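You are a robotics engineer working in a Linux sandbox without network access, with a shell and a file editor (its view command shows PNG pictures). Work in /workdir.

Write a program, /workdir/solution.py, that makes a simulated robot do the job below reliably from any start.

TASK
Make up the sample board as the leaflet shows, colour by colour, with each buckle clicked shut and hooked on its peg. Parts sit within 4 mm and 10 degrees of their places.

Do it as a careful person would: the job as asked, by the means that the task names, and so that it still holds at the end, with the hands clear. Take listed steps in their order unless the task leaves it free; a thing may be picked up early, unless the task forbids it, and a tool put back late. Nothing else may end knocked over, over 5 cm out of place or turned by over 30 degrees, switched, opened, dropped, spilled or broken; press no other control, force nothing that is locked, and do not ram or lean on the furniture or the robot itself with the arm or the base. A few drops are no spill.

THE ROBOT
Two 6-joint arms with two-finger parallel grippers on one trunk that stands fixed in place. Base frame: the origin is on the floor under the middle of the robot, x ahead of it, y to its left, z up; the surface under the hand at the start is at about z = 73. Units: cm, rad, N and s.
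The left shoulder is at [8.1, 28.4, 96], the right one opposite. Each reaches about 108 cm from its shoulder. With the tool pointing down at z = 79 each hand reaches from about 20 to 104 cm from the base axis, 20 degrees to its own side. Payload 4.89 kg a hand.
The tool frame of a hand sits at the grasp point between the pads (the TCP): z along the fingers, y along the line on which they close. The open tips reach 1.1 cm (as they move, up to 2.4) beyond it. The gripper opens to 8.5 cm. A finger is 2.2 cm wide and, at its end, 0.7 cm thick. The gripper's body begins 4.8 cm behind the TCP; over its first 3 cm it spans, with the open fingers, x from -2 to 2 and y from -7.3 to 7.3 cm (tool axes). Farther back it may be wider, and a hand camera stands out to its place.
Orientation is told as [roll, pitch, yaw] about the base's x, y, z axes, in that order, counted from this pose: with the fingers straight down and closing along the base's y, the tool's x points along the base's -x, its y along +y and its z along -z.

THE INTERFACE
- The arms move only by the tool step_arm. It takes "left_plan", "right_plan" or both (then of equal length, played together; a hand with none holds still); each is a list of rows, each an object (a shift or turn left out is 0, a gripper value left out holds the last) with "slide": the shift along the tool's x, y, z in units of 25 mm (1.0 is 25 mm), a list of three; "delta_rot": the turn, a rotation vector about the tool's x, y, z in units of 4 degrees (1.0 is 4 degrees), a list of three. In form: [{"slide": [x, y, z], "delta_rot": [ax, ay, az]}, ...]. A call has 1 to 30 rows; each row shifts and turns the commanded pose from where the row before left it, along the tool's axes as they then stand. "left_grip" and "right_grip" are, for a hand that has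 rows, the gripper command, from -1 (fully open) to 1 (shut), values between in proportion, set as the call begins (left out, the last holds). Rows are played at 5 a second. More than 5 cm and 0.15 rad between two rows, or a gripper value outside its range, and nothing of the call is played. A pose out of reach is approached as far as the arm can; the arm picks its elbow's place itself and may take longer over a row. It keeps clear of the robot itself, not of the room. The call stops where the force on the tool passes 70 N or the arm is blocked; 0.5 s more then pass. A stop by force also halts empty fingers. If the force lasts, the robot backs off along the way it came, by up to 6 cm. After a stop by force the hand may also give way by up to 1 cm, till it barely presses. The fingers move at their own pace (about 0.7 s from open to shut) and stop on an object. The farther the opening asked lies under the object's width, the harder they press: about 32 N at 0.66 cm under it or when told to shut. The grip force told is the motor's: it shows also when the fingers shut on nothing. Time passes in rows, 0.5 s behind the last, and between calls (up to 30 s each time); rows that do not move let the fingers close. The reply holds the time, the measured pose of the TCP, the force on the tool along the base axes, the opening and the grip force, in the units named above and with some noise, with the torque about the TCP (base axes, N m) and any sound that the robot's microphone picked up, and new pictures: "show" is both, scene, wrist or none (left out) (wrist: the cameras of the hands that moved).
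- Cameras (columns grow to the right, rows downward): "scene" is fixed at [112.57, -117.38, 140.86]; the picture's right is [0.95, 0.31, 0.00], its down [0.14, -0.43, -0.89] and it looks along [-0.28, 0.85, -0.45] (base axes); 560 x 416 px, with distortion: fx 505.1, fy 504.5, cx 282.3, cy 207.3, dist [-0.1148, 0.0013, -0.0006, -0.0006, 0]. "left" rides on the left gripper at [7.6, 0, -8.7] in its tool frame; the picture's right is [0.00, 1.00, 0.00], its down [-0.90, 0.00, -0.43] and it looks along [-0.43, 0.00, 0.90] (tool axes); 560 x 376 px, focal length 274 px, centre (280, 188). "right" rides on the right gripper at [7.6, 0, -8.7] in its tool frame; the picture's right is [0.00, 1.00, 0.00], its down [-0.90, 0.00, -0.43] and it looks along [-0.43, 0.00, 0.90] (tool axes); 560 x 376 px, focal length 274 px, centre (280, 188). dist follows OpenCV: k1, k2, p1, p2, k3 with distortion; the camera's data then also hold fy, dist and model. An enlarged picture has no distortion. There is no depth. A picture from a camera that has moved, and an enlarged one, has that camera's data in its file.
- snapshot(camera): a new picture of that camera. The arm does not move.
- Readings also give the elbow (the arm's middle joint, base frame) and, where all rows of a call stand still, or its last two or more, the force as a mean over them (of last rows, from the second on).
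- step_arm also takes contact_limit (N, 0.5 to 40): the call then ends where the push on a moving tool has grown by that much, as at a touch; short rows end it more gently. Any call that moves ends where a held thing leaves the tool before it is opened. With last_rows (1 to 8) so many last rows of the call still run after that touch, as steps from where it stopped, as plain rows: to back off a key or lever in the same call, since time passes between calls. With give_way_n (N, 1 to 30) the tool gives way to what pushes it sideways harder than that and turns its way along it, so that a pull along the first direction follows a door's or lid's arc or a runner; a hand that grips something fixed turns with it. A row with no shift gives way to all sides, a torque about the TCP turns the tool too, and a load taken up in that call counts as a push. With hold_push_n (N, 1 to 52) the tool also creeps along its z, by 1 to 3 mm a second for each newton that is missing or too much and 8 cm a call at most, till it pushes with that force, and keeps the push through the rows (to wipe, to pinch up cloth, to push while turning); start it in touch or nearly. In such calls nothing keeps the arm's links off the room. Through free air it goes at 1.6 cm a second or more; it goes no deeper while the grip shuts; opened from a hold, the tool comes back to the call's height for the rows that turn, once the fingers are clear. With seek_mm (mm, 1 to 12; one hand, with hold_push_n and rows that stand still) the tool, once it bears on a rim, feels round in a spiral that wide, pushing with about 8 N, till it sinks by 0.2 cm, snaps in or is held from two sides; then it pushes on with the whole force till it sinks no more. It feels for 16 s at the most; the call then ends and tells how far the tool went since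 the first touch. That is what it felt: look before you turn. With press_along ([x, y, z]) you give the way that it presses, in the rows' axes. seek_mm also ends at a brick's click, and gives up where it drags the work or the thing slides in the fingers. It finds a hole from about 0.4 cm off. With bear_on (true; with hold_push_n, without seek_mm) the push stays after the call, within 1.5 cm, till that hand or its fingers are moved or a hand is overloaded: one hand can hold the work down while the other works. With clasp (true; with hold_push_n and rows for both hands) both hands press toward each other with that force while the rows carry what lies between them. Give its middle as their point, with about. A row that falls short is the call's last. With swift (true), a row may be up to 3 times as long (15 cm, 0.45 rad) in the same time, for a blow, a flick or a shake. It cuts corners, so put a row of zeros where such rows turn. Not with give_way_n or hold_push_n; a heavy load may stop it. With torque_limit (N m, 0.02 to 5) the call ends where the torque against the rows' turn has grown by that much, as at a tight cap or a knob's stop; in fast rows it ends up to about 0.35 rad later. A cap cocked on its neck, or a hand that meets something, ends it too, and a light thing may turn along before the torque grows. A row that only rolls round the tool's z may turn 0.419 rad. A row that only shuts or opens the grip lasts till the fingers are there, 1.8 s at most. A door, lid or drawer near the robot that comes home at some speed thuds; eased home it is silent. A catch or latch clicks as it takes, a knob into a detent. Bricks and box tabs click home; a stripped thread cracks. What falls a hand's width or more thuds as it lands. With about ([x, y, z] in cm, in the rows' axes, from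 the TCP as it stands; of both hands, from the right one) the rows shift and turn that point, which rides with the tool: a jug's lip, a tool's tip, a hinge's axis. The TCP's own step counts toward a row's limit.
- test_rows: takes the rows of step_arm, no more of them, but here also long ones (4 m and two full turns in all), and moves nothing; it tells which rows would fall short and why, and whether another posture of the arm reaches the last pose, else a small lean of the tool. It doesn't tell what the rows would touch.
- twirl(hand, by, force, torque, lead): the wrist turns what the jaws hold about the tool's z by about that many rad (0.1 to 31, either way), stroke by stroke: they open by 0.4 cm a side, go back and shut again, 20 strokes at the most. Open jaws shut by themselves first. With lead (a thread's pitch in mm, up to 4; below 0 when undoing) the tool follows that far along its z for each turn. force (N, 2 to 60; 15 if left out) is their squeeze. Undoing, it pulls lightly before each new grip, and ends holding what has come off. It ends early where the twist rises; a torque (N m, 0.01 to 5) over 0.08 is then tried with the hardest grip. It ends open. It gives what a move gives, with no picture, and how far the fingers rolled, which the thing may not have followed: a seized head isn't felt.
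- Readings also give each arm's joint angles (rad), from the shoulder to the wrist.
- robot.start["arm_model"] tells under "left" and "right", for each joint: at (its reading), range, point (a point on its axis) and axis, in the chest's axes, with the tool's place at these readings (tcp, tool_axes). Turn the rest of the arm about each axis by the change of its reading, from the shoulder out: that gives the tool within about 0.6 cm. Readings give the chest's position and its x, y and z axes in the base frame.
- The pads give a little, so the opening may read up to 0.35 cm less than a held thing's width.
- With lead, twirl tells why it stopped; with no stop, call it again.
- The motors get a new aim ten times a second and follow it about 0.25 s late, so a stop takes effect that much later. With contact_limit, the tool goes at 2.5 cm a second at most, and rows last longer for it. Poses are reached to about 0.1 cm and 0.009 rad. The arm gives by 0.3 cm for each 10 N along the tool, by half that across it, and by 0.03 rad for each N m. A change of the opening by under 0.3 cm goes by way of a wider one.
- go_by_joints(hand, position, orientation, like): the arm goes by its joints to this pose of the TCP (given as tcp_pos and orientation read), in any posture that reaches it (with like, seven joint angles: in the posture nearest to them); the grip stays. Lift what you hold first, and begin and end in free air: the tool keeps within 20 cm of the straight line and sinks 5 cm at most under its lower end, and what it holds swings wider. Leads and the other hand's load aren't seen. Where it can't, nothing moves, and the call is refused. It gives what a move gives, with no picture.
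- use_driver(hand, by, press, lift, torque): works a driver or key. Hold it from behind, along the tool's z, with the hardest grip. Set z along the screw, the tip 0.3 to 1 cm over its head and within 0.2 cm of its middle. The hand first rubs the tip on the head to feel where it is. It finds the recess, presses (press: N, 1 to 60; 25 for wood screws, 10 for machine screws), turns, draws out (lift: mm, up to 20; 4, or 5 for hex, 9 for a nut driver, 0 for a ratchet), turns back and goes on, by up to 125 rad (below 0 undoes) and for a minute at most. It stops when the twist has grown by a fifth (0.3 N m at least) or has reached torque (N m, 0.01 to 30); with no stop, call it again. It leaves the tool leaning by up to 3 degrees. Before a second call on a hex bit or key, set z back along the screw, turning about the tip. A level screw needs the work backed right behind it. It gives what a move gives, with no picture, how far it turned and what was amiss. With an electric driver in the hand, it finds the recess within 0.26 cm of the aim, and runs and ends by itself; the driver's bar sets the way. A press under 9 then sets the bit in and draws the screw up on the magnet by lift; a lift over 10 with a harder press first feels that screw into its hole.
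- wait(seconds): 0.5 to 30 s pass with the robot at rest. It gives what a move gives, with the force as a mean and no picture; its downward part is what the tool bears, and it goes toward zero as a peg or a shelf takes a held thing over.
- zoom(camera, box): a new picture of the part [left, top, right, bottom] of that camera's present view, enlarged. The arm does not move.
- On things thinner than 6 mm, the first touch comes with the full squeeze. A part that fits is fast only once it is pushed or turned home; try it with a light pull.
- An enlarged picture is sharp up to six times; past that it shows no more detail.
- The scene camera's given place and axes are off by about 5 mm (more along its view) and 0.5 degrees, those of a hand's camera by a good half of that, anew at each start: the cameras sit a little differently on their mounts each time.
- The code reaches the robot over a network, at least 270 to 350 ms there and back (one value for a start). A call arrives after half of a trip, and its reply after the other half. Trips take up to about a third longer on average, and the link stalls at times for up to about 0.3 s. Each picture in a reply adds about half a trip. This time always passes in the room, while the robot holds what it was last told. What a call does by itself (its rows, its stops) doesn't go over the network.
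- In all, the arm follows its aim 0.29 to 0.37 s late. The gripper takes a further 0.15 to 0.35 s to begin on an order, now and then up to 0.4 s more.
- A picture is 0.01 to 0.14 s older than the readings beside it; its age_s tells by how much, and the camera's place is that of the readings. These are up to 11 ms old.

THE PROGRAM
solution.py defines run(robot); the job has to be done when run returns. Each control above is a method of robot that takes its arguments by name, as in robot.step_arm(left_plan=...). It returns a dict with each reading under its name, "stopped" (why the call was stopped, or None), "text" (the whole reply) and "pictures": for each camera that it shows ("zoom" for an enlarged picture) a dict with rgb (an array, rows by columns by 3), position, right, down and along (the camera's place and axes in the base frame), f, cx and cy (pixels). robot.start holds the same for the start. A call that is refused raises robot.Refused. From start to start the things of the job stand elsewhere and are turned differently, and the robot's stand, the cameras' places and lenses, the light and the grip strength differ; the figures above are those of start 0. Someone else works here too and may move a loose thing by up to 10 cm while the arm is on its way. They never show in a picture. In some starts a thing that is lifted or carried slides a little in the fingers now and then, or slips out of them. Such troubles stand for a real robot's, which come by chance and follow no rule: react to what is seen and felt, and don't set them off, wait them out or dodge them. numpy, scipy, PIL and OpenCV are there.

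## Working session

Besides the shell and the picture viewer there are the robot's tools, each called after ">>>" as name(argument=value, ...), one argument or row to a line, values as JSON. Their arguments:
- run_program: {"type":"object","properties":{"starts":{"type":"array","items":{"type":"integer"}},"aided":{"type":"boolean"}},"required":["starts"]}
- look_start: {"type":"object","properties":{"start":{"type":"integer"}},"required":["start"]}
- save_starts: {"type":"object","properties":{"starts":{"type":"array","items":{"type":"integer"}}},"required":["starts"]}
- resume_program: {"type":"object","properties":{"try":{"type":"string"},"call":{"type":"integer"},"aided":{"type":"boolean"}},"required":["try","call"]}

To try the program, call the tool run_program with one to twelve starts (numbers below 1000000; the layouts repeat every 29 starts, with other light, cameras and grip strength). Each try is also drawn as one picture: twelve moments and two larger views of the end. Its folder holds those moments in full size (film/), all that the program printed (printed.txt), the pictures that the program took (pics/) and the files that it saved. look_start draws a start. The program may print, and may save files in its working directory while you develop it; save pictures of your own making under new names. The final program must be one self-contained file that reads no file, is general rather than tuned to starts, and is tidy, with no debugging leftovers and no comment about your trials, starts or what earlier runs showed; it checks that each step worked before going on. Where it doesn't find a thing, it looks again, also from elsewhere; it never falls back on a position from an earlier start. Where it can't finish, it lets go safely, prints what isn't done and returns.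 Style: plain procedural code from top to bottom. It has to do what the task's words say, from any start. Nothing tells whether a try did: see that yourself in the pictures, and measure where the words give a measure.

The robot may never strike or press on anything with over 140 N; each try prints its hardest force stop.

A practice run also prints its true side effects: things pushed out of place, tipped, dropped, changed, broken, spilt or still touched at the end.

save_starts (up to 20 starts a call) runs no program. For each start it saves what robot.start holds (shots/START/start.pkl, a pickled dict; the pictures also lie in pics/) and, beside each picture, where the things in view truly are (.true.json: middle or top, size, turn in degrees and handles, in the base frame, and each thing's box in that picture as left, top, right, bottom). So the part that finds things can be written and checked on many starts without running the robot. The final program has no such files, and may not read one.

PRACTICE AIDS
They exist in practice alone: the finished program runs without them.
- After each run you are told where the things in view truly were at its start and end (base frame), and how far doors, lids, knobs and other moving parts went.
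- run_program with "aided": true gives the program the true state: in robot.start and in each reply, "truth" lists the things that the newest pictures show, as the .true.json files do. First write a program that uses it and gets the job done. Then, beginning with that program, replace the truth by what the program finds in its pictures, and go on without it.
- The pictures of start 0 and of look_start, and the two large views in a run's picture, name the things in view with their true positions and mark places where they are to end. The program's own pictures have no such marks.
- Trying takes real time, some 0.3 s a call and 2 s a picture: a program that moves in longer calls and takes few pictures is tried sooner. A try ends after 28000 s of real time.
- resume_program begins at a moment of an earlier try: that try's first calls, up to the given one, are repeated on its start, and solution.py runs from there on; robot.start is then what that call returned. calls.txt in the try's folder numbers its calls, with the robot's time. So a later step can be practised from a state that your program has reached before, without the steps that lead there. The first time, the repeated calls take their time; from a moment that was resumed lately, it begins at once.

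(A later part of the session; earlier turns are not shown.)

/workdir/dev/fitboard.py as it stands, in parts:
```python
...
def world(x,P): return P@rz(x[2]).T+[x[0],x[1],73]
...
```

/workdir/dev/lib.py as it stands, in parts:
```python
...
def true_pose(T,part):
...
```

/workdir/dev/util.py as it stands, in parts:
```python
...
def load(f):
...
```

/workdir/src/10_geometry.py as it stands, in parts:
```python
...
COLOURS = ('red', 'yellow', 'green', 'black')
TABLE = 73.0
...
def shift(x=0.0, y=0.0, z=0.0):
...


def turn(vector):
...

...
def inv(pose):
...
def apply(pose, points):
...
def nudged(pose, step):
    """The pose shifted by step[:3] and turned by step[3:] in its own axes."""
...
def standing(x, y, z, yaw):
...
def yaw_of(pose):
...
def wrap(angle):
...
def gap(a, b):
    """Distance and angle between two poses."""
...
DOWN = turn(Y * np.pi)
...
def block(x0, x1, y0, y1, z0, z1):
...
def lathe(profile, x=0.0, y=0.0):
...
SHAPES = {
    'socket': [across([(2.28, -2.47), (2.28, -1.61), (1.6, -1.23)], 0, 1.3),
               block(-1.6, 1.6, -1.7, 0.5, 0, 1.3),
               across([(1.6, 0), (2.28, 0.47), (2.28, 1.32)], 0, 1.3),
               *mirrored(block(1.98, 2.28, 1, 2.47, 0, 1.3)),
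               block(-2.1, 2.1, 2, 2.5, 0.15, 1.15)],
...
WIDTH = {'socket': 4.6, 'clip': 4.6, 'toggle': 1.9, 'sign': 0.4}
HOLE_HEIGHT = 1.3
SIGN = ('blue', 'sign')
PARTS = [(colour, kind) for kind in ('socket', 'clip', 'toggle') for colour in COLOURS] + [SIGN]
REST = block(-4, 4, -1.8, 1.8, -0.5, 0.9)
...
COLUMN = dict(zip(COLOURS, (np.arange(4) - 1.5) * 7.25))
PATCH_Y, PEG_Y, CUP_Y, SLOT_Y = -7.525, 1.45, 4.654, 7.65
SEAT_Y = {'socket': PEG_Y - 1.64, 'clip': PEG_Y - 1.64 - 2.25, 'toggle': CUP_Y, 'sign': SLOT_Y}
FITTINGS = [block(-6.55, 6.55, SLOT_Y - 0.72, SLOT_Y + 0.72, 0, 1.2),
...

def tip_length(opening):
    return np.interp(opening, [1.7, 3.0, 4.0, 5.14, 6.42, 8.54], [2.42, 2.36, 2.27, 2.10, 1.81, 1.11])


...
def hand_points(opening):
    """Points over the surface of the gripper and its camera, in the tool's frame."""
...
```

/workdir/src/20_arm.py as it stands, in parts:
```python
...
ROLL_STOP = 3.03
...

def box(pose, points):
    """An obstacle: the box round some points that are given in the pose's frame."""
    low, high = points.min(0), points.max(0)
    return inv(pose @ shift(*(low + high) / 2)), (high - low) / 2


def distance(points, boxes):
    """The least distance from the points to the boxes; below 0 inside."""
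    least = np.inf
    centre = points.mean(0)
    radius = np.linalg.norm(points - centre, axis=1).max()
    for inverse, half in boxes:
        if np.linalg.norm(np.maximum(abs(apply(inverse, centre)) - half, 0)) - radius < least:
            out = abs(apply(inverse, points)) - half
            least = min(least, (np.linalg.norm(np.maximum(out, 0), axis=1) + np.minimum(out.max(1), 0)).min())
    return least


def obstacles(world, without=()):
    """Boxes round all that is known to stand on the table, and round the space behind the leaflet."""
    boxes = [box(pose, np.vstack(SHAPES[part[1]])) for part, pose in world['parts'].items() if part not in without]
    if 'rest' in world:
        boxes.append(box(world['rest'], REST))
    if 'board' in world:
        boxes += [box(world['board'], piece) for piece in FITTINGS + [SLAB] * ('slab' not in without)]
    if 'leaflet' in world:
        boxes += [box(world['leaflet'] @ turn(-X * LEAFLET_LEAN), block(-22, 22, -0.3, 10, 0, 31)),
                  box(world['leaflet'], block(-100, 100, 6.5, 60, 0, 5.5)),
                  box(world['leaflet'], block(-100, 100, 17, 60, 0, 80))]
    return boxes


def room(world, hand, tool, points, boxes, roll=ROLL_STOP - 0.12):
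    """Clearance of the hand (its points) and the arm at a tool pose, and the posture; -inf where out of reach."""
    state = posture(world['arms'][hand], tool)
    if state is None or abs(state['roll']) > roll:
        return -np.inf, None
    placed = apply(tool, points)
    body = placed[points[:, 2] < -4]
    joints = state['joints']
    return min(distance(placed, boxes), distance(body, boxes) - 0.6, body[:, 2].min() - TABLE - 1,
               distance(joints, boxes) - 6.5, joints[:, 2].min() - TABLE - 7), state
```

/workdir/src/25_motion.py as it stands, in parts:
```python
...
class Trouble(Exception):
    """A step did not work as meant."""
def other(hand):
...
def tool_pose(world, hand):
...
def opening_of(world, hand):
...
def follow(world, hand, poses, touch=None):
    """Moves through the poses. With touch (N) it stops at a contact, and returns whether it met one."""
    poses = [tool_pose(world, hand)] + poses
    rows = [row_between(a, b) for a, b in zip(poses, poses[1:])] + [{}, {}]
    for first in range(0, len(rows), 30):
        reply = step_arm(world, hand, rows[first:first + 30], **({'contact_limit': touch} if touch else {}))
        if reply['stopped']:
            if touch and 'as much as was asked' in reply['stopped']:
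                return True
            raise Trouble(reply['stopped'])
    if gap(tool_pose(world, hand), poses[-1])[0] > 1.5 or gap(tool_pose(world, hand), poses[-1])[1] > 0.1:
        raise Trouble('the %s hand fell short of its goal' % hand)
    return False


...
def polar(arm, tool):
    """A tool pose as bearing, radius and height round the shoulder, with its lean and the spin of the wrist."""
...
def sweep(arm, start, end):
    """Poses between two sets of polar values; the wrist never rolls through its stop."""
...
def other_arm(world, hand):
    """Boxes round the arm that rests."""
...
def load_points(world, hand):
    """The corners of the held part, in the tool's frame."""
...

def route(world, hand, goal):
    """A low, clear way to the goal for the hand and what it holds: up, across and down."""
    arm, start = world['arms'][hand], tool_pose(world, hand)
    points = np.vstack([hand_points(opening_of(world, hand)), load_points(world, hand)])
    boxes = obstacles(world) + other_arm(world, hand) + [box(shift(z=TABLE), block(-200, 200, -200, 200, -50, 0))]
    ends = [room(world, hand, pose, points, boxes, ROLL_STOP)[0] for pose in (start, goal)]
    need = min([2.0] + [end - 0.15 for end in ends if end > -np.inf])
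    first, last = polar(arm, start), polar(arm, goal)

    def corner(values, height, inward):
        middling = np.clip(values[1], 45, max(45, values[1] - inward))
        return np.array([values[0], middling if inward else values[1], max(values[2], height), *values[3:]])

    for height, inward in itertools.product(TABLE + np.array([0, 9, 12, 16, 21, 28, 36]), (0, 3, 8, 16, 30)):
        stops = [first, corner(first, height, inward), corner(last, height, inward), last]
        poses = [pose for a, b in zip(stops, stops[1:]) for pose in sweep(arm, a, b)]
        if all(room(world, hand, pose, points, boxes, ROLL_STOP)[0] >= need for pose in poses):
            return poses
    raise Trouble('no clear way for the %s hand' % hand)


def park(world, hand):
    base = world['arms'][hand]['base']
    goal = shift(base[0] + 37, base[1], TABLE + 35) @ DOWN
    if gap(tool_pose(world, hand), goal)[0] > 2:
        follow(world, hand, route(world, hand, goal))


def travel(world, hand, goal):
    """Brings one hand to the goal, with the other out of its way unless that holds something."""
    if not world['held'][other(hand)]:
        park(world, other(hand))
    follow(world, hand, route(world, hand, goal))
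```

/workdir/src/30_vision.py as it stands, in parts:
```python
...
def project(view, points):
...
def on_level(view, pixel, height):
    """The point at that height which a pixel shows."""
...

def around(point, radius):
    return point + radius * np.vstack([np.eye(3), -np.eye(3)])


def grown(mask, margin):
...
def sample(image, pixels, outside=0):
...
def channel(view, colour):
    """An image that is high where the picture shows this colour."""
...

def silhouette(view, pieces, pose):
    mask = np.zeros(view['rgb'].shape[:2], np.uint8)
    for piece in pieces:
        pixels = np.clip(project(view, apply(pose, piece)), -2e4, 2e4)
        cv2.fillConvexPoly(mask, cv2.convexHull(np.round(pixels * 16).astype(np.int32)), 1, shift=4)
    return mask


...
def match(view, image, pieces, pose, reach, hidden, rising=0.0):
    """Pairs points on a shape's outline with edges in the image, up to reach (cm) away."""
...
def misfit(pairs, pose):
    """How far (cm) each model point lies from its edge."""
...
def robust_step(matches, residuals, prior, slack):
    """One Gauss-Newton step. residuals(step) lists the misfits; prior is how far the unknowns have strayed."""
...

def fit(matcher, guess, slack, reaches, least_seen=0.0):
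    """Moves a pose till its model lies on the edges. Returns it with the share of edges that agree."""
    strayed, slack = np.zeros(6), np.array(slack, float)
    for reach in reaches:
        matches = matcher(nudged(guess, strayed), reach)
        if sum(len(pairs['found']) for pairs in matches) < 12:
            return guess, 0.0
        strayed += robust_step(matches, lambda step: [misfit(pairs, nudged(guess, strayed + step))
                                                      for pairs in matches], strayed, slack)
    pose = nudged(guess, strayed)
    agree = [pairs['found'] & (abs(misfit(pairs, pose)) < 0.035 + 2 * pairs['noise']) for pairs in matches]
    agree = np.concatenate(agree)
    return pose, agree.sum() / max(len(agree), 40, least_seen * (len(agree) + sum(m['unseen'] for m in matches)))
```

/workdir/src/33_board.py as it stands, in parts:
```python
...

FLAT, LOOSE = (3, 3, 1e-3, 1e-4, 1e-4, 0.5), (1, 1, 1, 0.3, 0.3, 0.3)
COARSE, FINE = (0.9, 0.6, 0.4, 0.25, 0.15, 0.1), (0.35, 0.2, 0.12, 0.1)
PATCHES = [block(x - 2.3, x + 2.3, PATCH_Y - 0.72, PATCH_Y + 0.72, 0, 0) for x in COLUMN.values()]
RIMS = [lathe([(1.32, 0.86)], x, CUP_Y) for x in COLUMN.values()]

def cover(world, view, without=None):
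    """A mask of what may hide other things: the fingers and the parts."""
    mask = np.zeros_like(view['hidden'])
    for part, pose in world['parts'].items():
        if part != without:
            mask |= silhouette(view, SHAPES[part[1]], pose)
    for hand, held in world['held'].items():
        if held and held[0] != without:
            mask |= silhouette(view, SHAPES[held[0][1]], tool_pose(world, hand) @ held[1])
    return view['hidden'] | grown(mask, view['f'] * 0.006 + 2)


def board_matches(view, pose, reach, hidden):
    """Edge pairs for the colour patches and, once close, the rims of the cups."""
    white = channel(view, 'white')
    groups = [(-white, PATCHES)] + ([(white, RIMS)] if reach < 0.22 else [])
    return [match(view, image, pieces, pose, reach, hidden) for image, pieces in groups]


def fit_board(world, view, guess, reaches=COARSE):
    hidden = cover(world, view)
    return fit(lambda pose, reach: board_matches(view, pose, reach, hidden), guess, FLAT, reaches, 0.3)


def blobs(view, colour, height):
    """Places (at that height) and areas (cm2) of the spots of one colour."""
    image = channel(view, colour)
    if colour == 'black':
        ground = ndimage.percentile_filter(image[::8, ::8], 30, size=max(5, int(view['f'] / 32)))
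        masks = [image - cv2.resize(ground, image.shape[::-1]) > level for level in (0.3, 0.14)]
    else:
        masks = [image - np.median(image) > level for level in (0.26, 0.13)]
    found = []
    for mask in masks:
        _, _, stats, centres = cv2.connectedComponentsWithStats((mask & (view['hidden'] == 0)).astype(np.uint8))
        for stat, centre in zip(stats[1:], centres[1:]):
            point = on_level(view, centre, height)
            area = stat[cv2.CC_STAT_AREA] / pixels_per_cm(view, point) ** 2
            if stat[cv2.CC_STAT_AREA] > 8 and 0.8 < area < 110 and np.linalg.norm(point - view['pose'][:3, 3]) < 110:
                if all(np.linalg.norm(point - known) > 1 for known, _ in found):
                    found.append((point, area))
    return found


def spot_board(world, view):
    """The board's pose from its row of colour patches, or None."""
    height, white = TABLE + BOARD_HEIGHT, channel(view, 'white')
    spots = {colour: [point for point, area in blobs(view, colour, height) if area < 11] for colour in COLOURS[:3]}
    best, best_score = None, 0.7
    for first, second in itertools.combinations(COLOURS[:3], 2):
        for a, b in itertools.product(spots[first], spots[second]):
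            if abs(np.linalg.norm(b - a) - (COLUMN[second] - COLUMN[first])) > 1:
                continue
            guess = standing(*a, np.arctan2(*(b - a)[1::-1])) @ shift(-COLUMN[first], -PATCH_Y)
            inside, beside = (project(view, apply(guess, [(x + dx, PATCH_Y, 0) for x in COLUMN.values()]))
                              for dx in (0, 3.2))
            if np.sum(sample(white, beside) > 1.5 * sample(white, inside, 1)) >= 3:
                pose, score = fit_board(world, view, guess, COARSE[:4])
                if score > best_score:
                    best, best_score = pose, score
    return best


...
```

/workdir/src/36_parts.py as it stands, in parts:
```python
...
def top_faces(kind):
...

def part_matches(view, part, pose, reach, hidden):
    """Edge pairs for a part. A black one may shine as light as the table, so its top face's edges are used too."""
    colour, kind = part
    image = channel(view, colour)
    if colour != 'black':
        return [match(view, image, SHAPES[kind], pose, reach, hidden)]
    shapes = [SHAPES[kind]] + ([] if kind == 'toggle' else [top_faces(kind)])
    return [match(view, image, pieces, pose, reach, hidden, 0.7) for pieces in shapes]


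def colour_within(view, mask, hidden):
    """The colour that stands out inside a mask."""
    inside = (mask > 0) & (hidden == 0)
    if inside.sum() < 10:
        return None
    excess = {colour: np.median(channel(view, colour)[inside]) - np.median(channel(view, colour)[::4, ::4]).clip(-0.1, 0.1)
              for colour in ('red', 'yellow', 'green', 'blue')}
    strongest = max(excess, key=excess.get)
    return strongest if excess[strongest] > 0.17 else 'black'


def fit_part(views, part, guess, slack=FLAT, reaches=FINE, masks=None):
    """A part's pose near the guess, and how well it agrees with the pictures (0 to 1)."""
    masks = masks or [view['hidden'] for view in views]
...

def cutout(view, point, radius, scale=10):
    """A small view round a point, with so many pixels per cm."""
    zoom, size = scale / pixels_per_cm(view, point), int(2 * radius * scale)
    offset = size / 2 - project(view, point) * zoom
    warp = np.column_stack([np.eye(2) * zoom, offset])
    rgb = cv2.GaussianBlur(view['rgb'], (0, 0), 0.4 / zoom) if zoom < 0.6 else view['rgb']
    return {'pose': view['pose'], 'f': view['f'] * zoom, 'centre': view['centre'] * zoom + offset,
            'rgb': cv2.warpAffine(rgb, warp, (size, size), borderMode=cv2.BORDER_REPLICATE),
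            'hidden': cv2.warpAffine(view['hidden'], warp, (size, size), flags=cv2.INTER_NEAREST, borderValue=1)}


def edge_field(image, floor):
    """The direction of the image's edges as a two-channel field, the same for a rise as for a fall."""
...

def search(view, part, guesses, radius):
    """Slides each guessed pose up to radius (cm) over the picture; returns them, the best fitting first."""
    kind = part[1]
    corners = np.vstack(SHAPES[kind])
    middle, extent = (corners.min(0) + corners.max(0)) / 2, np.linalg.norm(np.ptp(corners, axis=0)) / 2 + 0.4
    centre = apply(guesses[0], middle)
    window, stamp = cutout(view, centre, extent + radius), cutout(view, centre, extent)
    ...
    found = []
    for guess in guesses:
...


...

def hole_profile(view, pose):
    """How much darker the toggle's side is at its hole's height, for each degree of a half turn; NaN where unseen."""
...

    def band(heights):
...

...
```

```bash
cd /workdir; python3 - <<'E'
s=open('src/10_geometry.py').read()
s=s.replace("'clip': PEG_Y - 1.64 - 2.25,","'clip': PEG_Y - 1.64 - SHUT,").replace("SEAT_Y = {","SHUT = 2.2\nSEAT_Y = {")
s=s.replace('''def tip_length''','''def middle(part, pose):
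    corners = np.vstack(SHAPES[part[1]])
    return apply(pose, (corners.min(0) + corners.max(0)) / 2)


def tip_length''')
open('src/10_geometry.py','w').write(s)

s=open('src/20_arm.py').read()
a=s.index("def box("); b=s.index("def obstacles")
s=s[:a]+'''def box(pose, points):
    """An obstacle round points given in the pose's frame: three rows that map into it, and its half sizes."""
    low, high = points.min(0), points.max(0)
    return np.vstack([inv(pose @ shift(*(low + high) / 2))[:3], np.append((high - low) / 2, 0)])


def distance(points, boxes, enough=3.0):
    """The least distance from the points to the boxes, up to what is enough; below 0 inside."""
    boxes, centre = np.reshape(boxes, (-1, 4, 4)), points.mean(0)
    radius = np.linalg.norm(points - centre, axis=1).max()
    beyond = np.maximum(abs(boxes[:, :3, :3] @ centre + boxes[:, :3, 3]) - boxes[:, 3, :3], 0)
    near = boxes[np.linalg.norm(beyond, axis=1) < radius + enough]
    out = abs(near[:, :3, :3] @ points.T + near[:, :3, 3:]) - near[:, 3, :3, None]
    return (np.sqrt((np.maximum(out, 0) ** 2).sum(1)) + np.minimum(out.max(1), 0)).min(initial=enough)


'''+s[b:]
a=s.index("    placed = apply(tool, points)")
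s=s[:a]+'''    placed, bulky, joints = apply(tool, points), points[:, 2] < -4, state['joints']
    return min(distance(placed[~bulky], boxes), distance(placed[bulky], boxes, 3.6) - 0.6,
               distance(joints, boxes, 9.5) - 6.5, placed[bulky, 2].min() - TABLE - 1,
               joints[:, 2].min() - TABLE - 7), state
'''
open('src/20_arm.py','w').write(s)

s=open('src/25_motion.py').read()
a=s.index("def route"); b=s.index("def travel")
s=s[:a]+'''def route(world, hand, goal):
    """A low, clear way to the goal for the hand and what it holds: up, across and down."""
    arm, start = world['arms'][hand], tool_pose(world, hand)
    points = np.vstack([hand_points(round(opening_of(world, hand), 1)), load_points(world, hand)])
    table = box(shift(z=TABLE), block(-200, 200, -200, 200, -50, 0))
    boxes = np.array(obstacles(world) + other_arm(world, hand) + [table])
    ends = [(pose, room(world, hand, pose, points, boxes, ROLL_STOP)[0]) for pose in (start, goal)]
    first, last = polar(arm, start), polar(arm, goal)

    def corner(values, height, inward):
        middling = np.clip(values[1], 45, max(45, values[1] - inward))
        return np.array([values[0], middling if inward else values[1], max(values[2], height), *values[3:]])

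    def passable(pose):
        """Near its ends the way may be as tight as they are."""
        need = min([2.0] + [max(clear, -50) - 0.4 + 0.25 * gap(pose, end)[0] for end, clear in ends if clear > -np.inf])
        near_start = gap(pose, start)[0] < 3.1 and ends[0][1] == -np.inf
        return near_start or room(world, hand, pose, points, boxes, ROLL_STOP)[0] >= need

    for height, inward in itertools.product(TABLE + np.array([0, 9, 12, 16, 21, 28, 36]), (0, 3, 8, 16, 30)):
        stops = [first, corner(first, height, inward), corner(last, height, inward), last]
        poses = [pose for a, b in zip(stops, stops[1:]) for pose in sweep(arm, a, b)]
        if all(map(passable, poses)):
            return poses or [goal]
    raise Trouble('no clear way for the %s hand' % hand)


def park(world, hand):
    base = world['arms'][hand]['base']
    goal = standing(*base[:2], TABLE + 38, 0.25 * np.sign(base[1])) @ shift(35) @ DOWN
    if gap(tool_pose(world, hand), goal)[0] > 2:
        follow(world, hand, route(world, hand, goal))


'''+s[b:]
s=s.replace("""        park(world, other(hand))
    follow""","""        park(world, other(hand))
    world['active'] = hand
    follow""")
s=s.replace("raise Trouble('the %s hand fell short of its goal' % hand)","raise Trouble('the %s hand fell short of its goal' % hand)")
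open('src/25_motion.py','w').write(s)

s=open('src/30_vision.py').read()
a=s.index("def fit(")
s=s[:a]+'''def fit(matcher, guess, slack, reaches, frame=None, least_seen=0.6):
    """Moves a pose till its model lies on the edges. slack tells how freely it shifts and turns in the frame's
    axes (level ones by default). Returns the pose and the share of its edges that agree."""
    frame = shift(*guess[:3, 3]) if frame is None else frame
    strayed, slack, offset = np.zeros(6), np.array(slack, float), inv(frame) @ guess
    for reach in reaches:
        matches = matcher(nudged(frame, strayed) @ offset, reach)
        if sum(len(pairs['found']) for pairs in matches) < 12:
            return guess, 0.0
        strayed += robust_step(matches, lambda step: [misfit(pairs, nudged(frame, strayed + step) @ offset)
                                                      for pairs in matches], strayed, slack)
    pose = nudged(frame, strayed) @ offset
    agree = np.concatenate([pairs['found'] & (abs(misfit(pairs, pose)) < 0.035 + 2 * pairs['noise'])
                            for pairs in matches])
    whole = len(agree) + sum(pairs['unseen'] for pairs in matches)
    return pose, agree.sum() / max(len(agree), 40, least_seen * whole)
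'''
s=s.replace('''def around(point, radius):
    return point + radius * np.vstack([np.eye(3), -np.eye(3)])''','''def around(point, radius):
    """Points round a point: on a level ring, and a little above and below."""
    return point + lathe([(radius, 0), (0, min(radius, 4)), (0, -min(radius, 2))])''')
s=s.replace('''def silhouette(''','''def colour_within(view, mask, hidden):
    """The colour that stands out inside a mask; all greys count as black."""
    inside = (mask > 0) & (hidden == 0)
    if inside.sum() < 10:
        return None
    images = {colour: channel(view, colour) for colour in ('red', 'yellow', 'green', 'blue')}
    excess = {colour: np.median(image[inside]) - np.clip(np.median(image[::4, ::4]), -0.1, 0.1)
              for colour, image in images.items()}
    strongest = max(excess, key=excess.get)
    return strongest if excess[strongest] > 0.17 else 'black'


def silhouette(''')
open('src/30_vision.py','w').write(s)

s=open('src/33_board.py').read()
s=s.replace("FLAT, LOOSE = (3, 3, 1e-3, 1e-4, 1e-4, 0.5), (1, 1, 1, 0.3, 0.3, 0.3)","FLAT = (3, 3, 1e-3, 1e-4, 1e-4, 0.5)")
s=s.replace("RIMS = [lathe([(1.32, 0.86)], x, CUP_Y) for x in COLUMN.values()]","RIMS, BORES = ([lathe([(radius, 0.86)], x, CUP_Y) for x in COLUMN.values()] for radius in (1.32, 1.1))")
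a=s.index("def board_matches"); b=s.index("def blobs")
s=s[:a]+'''def board_matches(view, pose, reach, hidden):
    """Edge pairs for the colour patches and, once close, the rims of the cups."""
    white = channel(view, 'white')
    groups = [(-white, PATCHES)] + [(white, RIMS), (-white, BORES)] * (reach < 0.4)
    return [match(view, image, pieces, pose, reach, hidden) for image, pieces in groups]


def fit_board(world, view, guess, reaches=COARSE):
    """The board's pose near the guess, and how well it agrees with the picture (0 to 1)."""
    hidden = cover(world, view)
    pose, score = fit(lambda pose, reach: board_matches(view, pose, reach, hidden), guess, FLAT, reaches, None, 0.2)
    right = all(colour_within(view, silhouette(view, [piece], pose), hidden) in (colour, None)
                for colour, piece in zip(COLOURS, PATCHES))
    return pose, score * right


'''+s[b:]
s=s.replace("pose, score = fit_board(world, view, guess, COARSE[:4])","pose, score = fit_board(world, view, guess, COARSE[:3])")
s=s.replace('''    for hand, held in world['held'].items():''','''    if 'rest' in world:
        mask |= silhouette(view, [REST], world['rest'])
    for hand, held in world['held'].items():''')
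open('src/33_board.py','w').write(s)

s=open('src/36_parts.py').read()
a=s.index("def colour_within"); b=s.index("def cutout")
s=s[:a]+'''def fit_part(views, part, guess, slack=FLAT, reaches=FINE, frame=None):
    """A part's pose near the guess, and how well it agrees with the pictures (0 to 1)."""
    if part[1] == 'toggle' and guess[2, 2] > 0.9:
        slack = (*slack[:5], 1e-4)
    pose, score = fit(lambda pose, reach: [pairs for view in views for pairs in part_matches(view, part, pose, reach)],
                      guess, slack, reaches, frame)
    view = views[0]
    inside = silhouette(view, SHAPES[part[1]], pose)
    return pose, score * (colour_within(view, inside, view['hidden']) == part[0])


'''+s[b:]
s=s.replace("def part_matches(view, part, pose, reach, hidden):","def part_matches(view, part, pose, reach):").replace("image = channel(view, colour)\n    if colour != 'black'","image, hidden = channel(view, colour), view['hidden']\n    if colour != 'black'")
a=s.index("def search"); b=s.index("def hole_profile")
s=s[:a]+'''def search(view, part, guesses, centre, radius):
    """Slides each guessed pose over the picture, up to radius (cm) from the centre; the best fitting come first."""
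    colour, kind = part
    extent = np.linalg.norm(np.ptp(np.vstack(SHAPES[kind]), axis=0)) / 2 + 0.4
    window, stamp = cutout(view, centre, extent + radius), cutout(view, centre, extent)
    field = edge_field(channel(window, colour), 0.012) * (grown(window['hidden'], 1) == 0)[..., None]
    shapes = [SHAPES[kind]] + [top_faces(kind)] * (colour == 'black' and kind != 'toggle')
    found = []
    for guess in guesses:
        guess = shift(*(centre - middle(part, guess))[:2]) @ guess
        drawn = sum(silhouette(stamp, pieces, guess) for pieces in shapes).astype(np.float32)
        pattern = edge_field(cv2.GaussianBlur(drawn, (0, 0), 0.7), 0.1)
        _, score, _, spot = cv2.minMaxLoc(cv2.matchTemplate(field, pattern, cv2.TM_CCORR) / ((pattern ** 2).sum() + 1))
        seen = middle(part, guess)
        found.append((score, shift(*on_level(window, project(stamp, seen) + spot, seen[2]) - seen) @ guess))
    return [pose for _, pose in sorted(found, key=lambda entry: -entry[0])]


def resting_poses(kind, height, fallen):
    """The ways in which a part can stand on a level, or lie on it once fallen."""
    tipped = shift(z=WIDTH[kind] / 2) @ turn(X * np.pi / 2) if fallen else np.eye(4)
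    count = 24 if kind == 'sign' else 1 if kind == 'toggle' and not fallen else 48
    return [standing(0, 0, height, yaw) @ tipped for yaw in np.arange(count) * np.pi / 24]


def sightings(view, part, height, fallen=False):
    """Scores and poses of everything in the view that looks like the part on that level."""
    guesses = resting_poses(part[1], height, fallen)
    least = 0 if part[0] == 'black' else {'socket': 6, 'clip': 5, 'toggle': 1, 'sign': 3}[part[1]]
    return [fit_part([view], part, guess)[::-1]
            for point, area in blobs(view, part[0], middle(part, guesses[0])[2]) if area > least
            for guess in search(view, part, guesses, point, 3)[:2]]


'''+s[b:]
a=s.index("def hole_profile")
s=s[:a]+'''def find_hole(view, pose):
    """The bearing of the darkest spot on a standing toggle at its hole's height, and how much darker it is."""
    toward = view['pose'][:3, 3] - pose[:3, 3]
    bearings = np.arctan2(toward[1], toward[0]) + np.radians(np.arange(-72, 73))
    rim = pose[:3, 3] + 0.95 * np.column_stack([np.cos(bearings), np.sin(bearings), 0 * bearings])
    light = np.log(view['rgb'].sum(2) + 20)

    def band(*heights):
        return np.mean([sample(light, project(view, rim + Z * (HOLE_HEIGHT + z))) for z in heights], axis=0)

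    depth = np.minimum(band(-0.7, -0.55), band(0.5, 0.6)) - band(-0.12, 0, 0.12)
    peak = np.argmax(ndimage.uniform_filter1d(depth, 25))
    dark = ndimage.label(depth > depth[peak] / 2)[0]
    span = np.flatnonzero(dark == dark[peak])
    whole = depth[peak] > 0 and span[0] > 0 and span[-1] < len(depth) - 1 and 22 < len(span) < 55
    return bearings[span].mean(), np.median(depth[span]) * whole
'''
open('src/36_parts.py','w').write(s)
E
cat > /tmp/t1.py <<'E'
import sys; sys.path.insert(0,'/workdir/dev')
from lib import *
for s in (3,10,12,17,19):
  D=pickle.load(open(f'/tmp/D{s}.pkl','rb'))
  for t,v in D['views']:
    if t in PARTS:
        part=PARTS[t]; P=true_pose(D['truth'],part)
        if part==SIGN: P=P
        pose,sc=fit_part([v],part,shift(.15,-.1)@P)
        g=search(v,part,resting_poses(part[1],P[2,3],False),middle(part,P)+[1,-1,0],3)[0]
        pose2,sc2=fit_part([v],part,g)
        o='%.2f %.2f d=%.2f,%.2f'%(sc,sc2,np.linalg.norm((pose-P)[:2,3]),np.linalg.norm((pose2-P)[:2,3]))
        if part[1]=='toggle':
            b,d=find_hole(v,pose); o+=' hole %.0f depth %.2f'%(np.degrees(wrap(2*(b-yaw_of(P)-np.pi/2))/2),d)
        else: o+=' yaw %.1f'%np.degrees(wrap(yaw_of(pose2)-yaw_of(P)))
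        print(s,t[:3],t[-6:],o,end=' | ')
  print()
E
python3 /tmp/t1.py
```

```text
3 bla toggle 0.90 0.94 d=0.12,0.13 hole 3 depth 0.00 | 3 red toggle 0.97 0.96 d=0.08,0.08 hole 1 depth 0.61 | 3 red toggle 0.94 0.97 d=0.08,0.08 hole -1 depth 0.61 | 3 bla socket 0.85 0.83 d=0.18,0.18 yaw 0.2 | 3 bla e clip 0.86 0.88 d=0.09,0.09 yaw -0.0 | 3 bla e clip 0.90 0.90 d=0.13,0.13 yaw 0.2 | 3 gre socket 0.87 0.88 d=0.10,0.10 yaw 0.1 | 3 gre socket 0.90 0.89 d=0.13,0.13 yaw -0.2 | 3 yel e clip 0.74 0.79 d=0.13,0.13 yaw -0.0 | 3 yel e clip 0.90 0.89 d=0.13,0.13 yaw -0.2 | 3 blu e sign 0.55 0.33 d=0.05,0.20 yaw 2.9 | 3 blu e sign 0.41 0.40 d=0.10,0.11 yaw 0.3 | 
10 bla toggle 0.95 0.94 d=0.20,0.20 hole 4 depth 0.00 | 10 bla toggle 0.93 0.97 d=0.18,0.17 hole 11 depth 0.00 | 10 red toggle 0.94 0.97 d=0.18,0.18 hole -1 depth 0.65 | 10 red toggle 0.99 0.96 d=0.17,0.17 hole 5 depth 0.00 | 10 bla socket 0.83 0.84 d=0.07,0.07 yaw 0.5 | 10 bla socket 0.89 0.89 d=0.07,0.07 yaw 0.6 | 10 bla e clip 0.80 0.87 d=0.09,0.10 yaw 0.7 | 10 bla e clip 0.82 0.83 d=0.01,0.01 yaw 0.5 | 10 gre socket 0.86 0.87 d=0.14,0.14 yaw 0.5 | 10 gre socket 0.85 0.89 d=0.13,0.13 yaw 0.4 | 10 yel e clip 0.89 0.87 d=0.12,0.12 yaw 0.6 | 10 yel e clip 0.76 0.81 d=0.08,0.08 yaw 0.7 | 10 blu e sign 0.70 0.31 d=0.14,0.53 yaw -177.4 | 10 blu e sign 0.40 0.61 d=0.25,0.17 yaw -179.9 | 
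12 bla toggle 0.96 0.94 d=0.09,0.09 hole -1 depth 1.03 | 12 bla toggle 0.92 0.90 d=0.07,0.06 hole 2 depth 0.00 | 12 red toggle 0.97 1.00 d=0.10,0.10 hole 6 depth 0.00 | 12 red toggle 0.96 0.99 d=0.12,0.12 hole -11 depth 0.00 | 12 bla socket 0.83 0.86 d=0.14,0.14 yaw -0.0 | 12 bla socket 0.89 0.94 d=0.10,0.10 yaw -0.4 | 12 bla e clip 0.88 0.92 d=0.08,0.07 yaw -0.3 | 12 bla e clip 0.82 0.85 d=0.14,0.14 yaw -0.4 | 12 gre socket 0.89 0.86 d=0.11,0.11 yaw -0.3 | 12 gre socket 0.92 0.93 d=0.13,0.13 yaw -0.2 | 12 yel e clip 0.88 0.89 d=0.07,0.07 yaw -0.6 | 12 yel e clip 0.91 0.93 d=0.11,0.11 yaw -0.3 | 12 blu e sign 0.68 0.35 d=0.12,0.16 yaw 2.1 | 12 blu e sign 0.45 0.47 d=0.11,0.11 yaw -0.1 | 
17 bla toggle 0.86 0.86 d=0.30,0.29 hole 10 depth 0.00 | 17 bla toggle 0.96 0.99 d=0.03,0.03 hole 10 depth 0.00 | 17 red toggle 0.94 0.92 d=0.22,0.21 hole 7 depth 0.00 | 17 red toggle 0.88 0.86 d=0.03,0.02 hole -12 depth 0.00 | 17 bla socket 0.87 0.87 d=0.12,0.12 yaw 0.4 | 17 bla socket 0.95 0.93 d=0.12,0.12 yaw 0.2 | 17 bla e clip 0.77 0.83 d=0.16,0.17 yaw -0.1 | 17 bla e clip 0.82 0.83 d=0.23,0.23 yaw -0.1 | 17 gre socket 0.88 0.87 d=0.17,0.17 yaw 0.3 | 17 gre socket 0.86 0.86 d=0.21,0.21 yaw 0.1 | 17 yel e clip 0.81 0.83 d=0.10,0.10 yaw -0.1 | 17 yel e clip 0.94 0.95 d=0.16,0.16 yaw 0.1 | 17 blu e sign 0.65 0.52 d=0.24,0.26 yaw 0.0 | 17 blu e sign 0.00 0.00 d=0.19,0.82 yaw -0.2 | 
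19 bla toggle 0.95 0.95 d=0.25,0.25 hole 42 depth -0.00 | 19 bla toggle 0.97 0.99 d=0.25,0.26 hole 1 depth 0.32 | 19 red toggle 0.93 0.95 d=0.18,0.18 hole 7 depth 0.00 | 19 red toggle 0.96 0.96 d=0.21,0.21 hole 3 depth 0.36 | 19 bla socket 0.82 0.79 d=0.09,0.09 yaw 0.8 | 19 bla socket 0.91 0.90 d=0.17,0.17 yaw 0.7 | 19 bla e clip 0.87 0.84 d=0.17,0.17 yaw 0.8 | 19 bla e clip 0.93 0.91 d=0.20,0.20 yaw 0.8 | 19 gre socket 0.79 0.81 d=0.12,0.12 yaw -0.1 | 19 gre socket 0.98 0.98 d=0.11,0.11 yaw 0.1 | 19 yel e clip 0.74 0.79 d=0.13,0.13 yaw 0.4 | 19 yel e clip 0.89 0.88 d=0.19,0.19 yaw -0.1 | 19 blu e sign 0.50 0.20 d=0.09,0.85 yaw 179.9 | 19 blu e sign 0.65 0.65 d=0.11,0.11 yaw -179.4 | 
```

```bash
cd /workdir; ls; ls src dev; wc -l src/*; cat src/10_geometry.py src/20_arm.py
```

```text
dev
pics
runs
shots
solution.py
src
start0
dev:
base.py
build.py
collect.py
collect2.py
fake.py
fitboard.py
lib.py
mont.py
plantest.py
prep.py
reach.py
reach2.py
shapefit.py
truth.py
util.py

src:
10_geometry.py
20_arm.py
25_motion.py
30_vision.py
33_board.py
36_parts.py
40_plan.py
  166 src/10_geometry.py
   81 src/20_arm.py
  154 src/25_motion.py
  182 src/30_vision.py
  123 src/33_board.py
   97 src/36_parts.py
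  165 src/40_plan.py
  968 total
"""Makes up the sample board: sockets, clips, toggles, then the sign. Units: cm, rad, N."""
import functools
import itertools

import cv2
import numpy as np
from scipy import ndimage
from scipy.spatial import Delaunay
from scipy.spatial.transform import Rotation

HANDS = ('left', 'right')
COLOURS = ('red', 'yellow', 'green', 'black')
TABLE = 73.0
X, Y, Z = np.eye(3)


# ---------------------------------------------------------------- poses (4 x 4 matrices)

def shift(x=0.0, y=0.0, z=0.0):
    pose = np.eye(4)
    pose[:3, 3] = x, y, z
    return pose


def turn(vector):
    pose = np.eye(4)
    pose[:3, :3] = cv2.Rodrigues(np.array(vector, float))[0]
    return pose


def rotvec(matrix):
    return Rotation.from_matrix(matrix[:3, :3]).as_rotvec()


def inv(pose):
    return np.linalg.inv(pose)


def apply(pose, points):
    return np.asarray(points, float) @ pose[:3, :3].T + pose[:3, 3]


def nudged(pose, step):
    """The pose shifted by step[:3] and turned by step[3:] in its own axes."""
    return pose @ shift(*step[:3]) @ turn(step[3:])


def standing(x, y, z, yaw):
    return shift(x, y, z) @ turn(Z * yaw)


def yaw_of(pose):
    return np.arctan2(pose[1, 0], pose[0, 0])


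def raised(pose, height):
    return shift(z=height) @ pose


def wrap(angle):
    return (angle + np.pi) % (2 * np.pi) - np.pi


def gap(a, b):
    """Distance and angle between two poses."""
    return np.linalg.norm(a[:3, 3] - b[:3, 3]), np.linalg.norm(rotvec(inv(a) @ b))


DOWN = turn(Y * np.pi)


# ---------------------------------------------------------------- shapes (unions of convex pieces)

def prism(outline, z0, z1):
    return np.array([(x, y, z) for x, y in outline for z in (z0, z1)], float)


def block(x0, x1, y0, y1, z0, z1):
    return prism(itertools.product((x0, x1), (y0, y1)), z0, z1)


def across(half, z0, z1):
    """A prism that is symmetric in x, from the right half of its outline."""
    return prism(half + [(-x, y) for x, y in half], z0, z1)


def mirrored(piece):
    return [piece, piece * [-1, 1, 1]]


def lathe(profile, x=0.0, y=0.0):
    angles = np.arange(32) * np.pi / 16
    return np.array([(x + r * np.cos(a), y + r * np.sin(a), z) for r, z in profile for a in angles])


# Parts: x across, y toward the back of the board, z up from the underside.
SHAPES = {
    'socket': [across([(2.28, -2.47), (2.28, -1.61), (1.6, -1.23)], 0, 1.3),
               block(-1.6, 1.6, -1.7, 0.5, 0, 1.3),
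               across([(1.6, 0), (2.28, 0.47), (2.28, 1.32)], 0, 1.3),
               *mirrored(block(1.98, 2.28, 1, 2.47, 0, 1.3)),
               block(-2.1, 2.1, 2, 2.5, 0.15, 1.15)],
    'clip': [block(-2.27, 2.27, -1.07, -0.32, 0, 1.3),
             *mirrored(block(1.97, 2.27, -2.96, -0.8, 0, 1.3)),
             block(-2.1, 2.1, -2, -1.58, 0.38, 0.92),
             block(-2.1, 2.1, -2.96, -2.52, 0.05, 1.25),
             across([(0.42, -0.4), (0.42, 2.44), (0.18, 3)], 0.3, 1),
             *mirrored(prism([(1.52, -0.4), (1.98, -0.4), (1.98, 0.9), (1.65, 0.9)], 0.3, 1)),
             *mirrored(prism([(1.65, 0.71), (2.22, 0.71), (2.22, 1.7), (1.68, 2.7), (1.38, 2.57)], 0.3, 1))],
    'toggle': [lathe([(0.95, 0), (0.95, 2.15)]), lathe([(0.7, 2), (0.7, 2.7)]),
               lathe([(0.92, 2.62), (0.92, 3.04), (0.6, 3.32), (0.2, 3.4)])],
    'sign': [block(-6, 6, -0.2, 0.2, 0, 6)],
}
WIDTH = {'socket': 4.6, 'clip': 4.6, 'toggle': 1.9, 'sign': 0.4}
HOLE_HEIGHT = 1.3
SIGN = ('blue', 'sign')
PARTS = [(colour, kind) for kind in ('socket', 'clip', 'toggle') for colour in COLOURS] + [SIGN]
REST = block(-4, 4, -1.8, 1.8, -0.5, 0.9)
LEAFLET = block(-21, 21, 0, 0.3, 0, 29.7)

# The board: origin in the middle of its top face, y toward the sign's slot.
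BOARD_HEIGHT = 1.21
COLUMN = dict(zip(COLOURS, (np.arange(4) - 1.5) * 7.25))
PATCH_Y, PEG_Y, CUP_Y, SLOT_Y = -7.525, 1.45, 4.654, 7.65
SHUT = 2.2
SEAT_Y = {'socket': PEG_Y - 1.64, 'clip': PEG_Y - 1.64 - SHUT, 'toggle': CUP_Y, 'sign': SLOT_Y}
FITTINGS = [block(-6.55, 6.55, SLOT_Y - 0.72, SLOT_Y + 0.72, 0, 1.2),
            *[block(x - 1.86, x + 1.86, PEG_Y - 0.25, PEG_Y + 0.25, 0, 1.2) for x in COLUMN.values()],
            *[lathe([(1.35, 0), (1.35, 0.85)], x, CUP_Y) for x in COLUMN.values()]]
SLAB = block(-15, 15, -8.8, 8.8, -BOARD_HEIGHT, 0)
LEAFLET_LEAN = 0.47


def seat(part):
    """Where a part belongs, in the board's frame."""
    colour, kind = part
    return shift(COLUMN.get(colour, 0.0), SEAT_Y[kind])


def middle(part, pose):
    corners = np.vstack(SHAPES[part[1]])
    return apply(pose, (corners.min(0) + corners.max(0)) / 2)


def tip_length(opening):
    return np.interp(opening, [1.7, 3.0, 4.0, 5.14, 6.42, 8.54], [2.42, 2.36, 2.27, 2.10, 1.81, 1.11])


def finger_pieces(opening):
    """Pads, finger backs and linkages in the tool's frame."""
    tip, half = tip_length(opening), opening / 2
    linkage = np.array([(x, y, z) for x in (-1.7, 1.7) for y, z in
                        ((half + 0.1, tip - 4.0), (half + 1.6, tip - 3.9), (half + 3.7, tip - 4.6),
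                         (7.2, -7.6), (1.0, -7.6))])
    pieces = [block(-1.1, 1.1, half, half + 0.75, tip - 3.8, tip),
              block(-0.8, 0.8, half + 0.7, half + 1.4, tip - 4.2, tip - 0.6), linkage]
    return pieces + [piece * [1, -1, 1] for piece in pieces]


@functools.lru_cache(None)
def hand_points(opening):
    """Points over the surface of the gripper and its camera, in the tool's frame."""
    pieces = finger_pieces(opening) + [block(-2, 2, -2, 2, -10, -4.7), block(6.4, 9.9, -1.4, 1.4, -11.4, -8.1),
                                       block(-5.6, -3.2, -1.7, 1.7, -11.7, -8), block(3, 7, -0.5, 0.5, -12, -9.5)]
    points = [a + (b - a) * t for piece in pieces for a, b in itertools.combinations(piece, 2) for t in (1 / 3, 2 / 3)]
    return np.vstack(pieces + points + [lathe([(4, z) for z in (-10, -13, -16, -19)])[::2]])


# ---------------------------------------------------------------- reach and clearance

ROLL_STOP = 3.03


def read_arm(model, chest):
    points = np.array(model['point']) + chest
    hinge, tcp = np.array(model['axis'][1]), np.array(model['tcp']) + chest
    flat = points - np.outer(points @ hinge, hinge)
    return {'base': points[0], 'side': (tcp - points[0]) @ hinge,
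            'upper': np.linalg.norm(flat[3] - flat[1]), 'fore': np.linalg.norm(flat[4] - flat[3]),
            'wrist': abs((points[6] - points[5]) @ model['axis'][5]),
            'tool': abs((points[5] - tcp) @ model['axis'][6])}


def posture(arm, tool):
    """Elbow bend, wrist roll and joint centres for a tool pose, or None where it is out of reach."""
    along = tool[:3, 2]
    wrist = tool[:3, 3] - arm['tool'] * along
    dx, dy = (wrist - arm['base'])[:2]
    if np.hypot(dx, dy) < 25:
        return None
    heading = np.arctan2(dy, dx) - np.arcsin(arm['side'] / np.hypot(dx, dy))
    ahead, hinge = np.array([np.cos(heading), np.sin(heading), 0]), np.array([-np.sin(heading), np.cos(heading), 0])
    if abs(along @ hinge) > 0.9:
        return None
    link = np.cross(along, hinge) / np.sqrt(1 - (along @ hinge) ** 2)
    knuckle = wrist - arm['wrist'] * link
    end = knuckle - arm['side'] * hinge - arm['base']
    span, a, b = np.linalg.norm(end), arm['upper'], arm['fore']
    bend = np.arccos(np.clip((span ** 2 - a * a - b * b) / (2 * a * b), -1, 1))
    if not 0.2 < bend < 2.55:
        return None
    rise = np.arctan2(end[2], end @ ahead) + np.arcsin(b * np.sin(bend) / span)
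    elbow = a * (np.cos(rise) * ahead + np.sin(rise) * Z)
    forearm = [arm['base'] + end + (elbow - end) * t for t in (0, 0.15, 0.3, 0.5, 0.75, 1)]
    return {'bend': bend, 'roll': np.arctan2(link @ tool[:3, 1], -link @ tool[:3, 0]),
            'joints': np.array([wrist, knuckle, knuckle - arm['side'] * hinge / 2] + forearm)}


def box(pose, points):
    """An obstacle round points given in the pose's frame: three rows that map into it, and its half sizes."""
    low, high = points.min(0), points.max(0)
    return np.vstack([inv(pose @ shift(*(low + high) / 2))[:3], np.append((high - low) / 2, 0)])


def distance(points, boxes, enough=3.0):
    """The least distance from the points to the boxes, up to what is enough; below 0 inside."""
    boxes, centre = np.reshape(boxes, (-1, 4, 4)), points.mean(0)
    radius = np.linalg.norm(points - centre, axis=1).max()
    beyond = np.maximum(abs(boxes[:, :3, :3] @ centre + boxes[:, :3, 3]) - boxes[:, 3, :3], 0)
    near = boxes[np.linalg.norm(beyond, axis=1) < radius + enough]
    out = abs(near[:, :3, :3] @ points.T + near[:, :3, 3:]) - near[:, 3, :3, None]
    return (np.sqrt((np.maximum(out, 0) ** 2).sum(1)) + np.minimum(out.max(1), 0)).min(initial=enough)


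def obstacles(world, without=()):
    """Boxes round all that is known to stand on the table, and round the space behind the leaflet."""
    boxes = [box(pose, np.vstack(SHAPES[part[1]])) for part, pose in world['parts'].items() if part not in without]
    if 'rest' in world:
        boxes.append(box(world['rest'], REST))
    if 'board' in world:
        boxes += [box(world['board'], piece) for piece in FITTINGS + [SLAB] * ('slab' not in without)]
    if 'leaflet' in world:
        boxes += [box(world['leaflet'] @ turn(-X * LEAFLET_LEAN), block(-22, 22, -0.3, 10, 0, 31)),
                  box(world['leaflet'], block(-100, 100, 6.5, 60, 0, 5.5)),
                  box(world['leaflet'], block(-100, 100, 17, 60, 0, 80))]
    return boxes


def room(world, hand, tool, points, boxes, roll=ROLL_STOP - 0.12):
    """Clearance of the hand (its points) and the arm at a tool pose, and the posture; -inf where out of reach."""
    state = posture(world['arms'][hand], tool)
    if state is None or abs(state['roll']) > roll:
        return -np.inf, None
    placed, bulky, joints = apply(tool, points), points[:, 2] < -4, state['joints']
    return min(distance(placed[~bulky], boxes), distance(placed[bulky], boxes, 3.6) - 0.6,
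               distance(joints, boxes, 9.5) - 6.5, placed[bulky, 2].min() - TABLE - 1,
               joints[:, 2].min() - TABLE - 7), state
```

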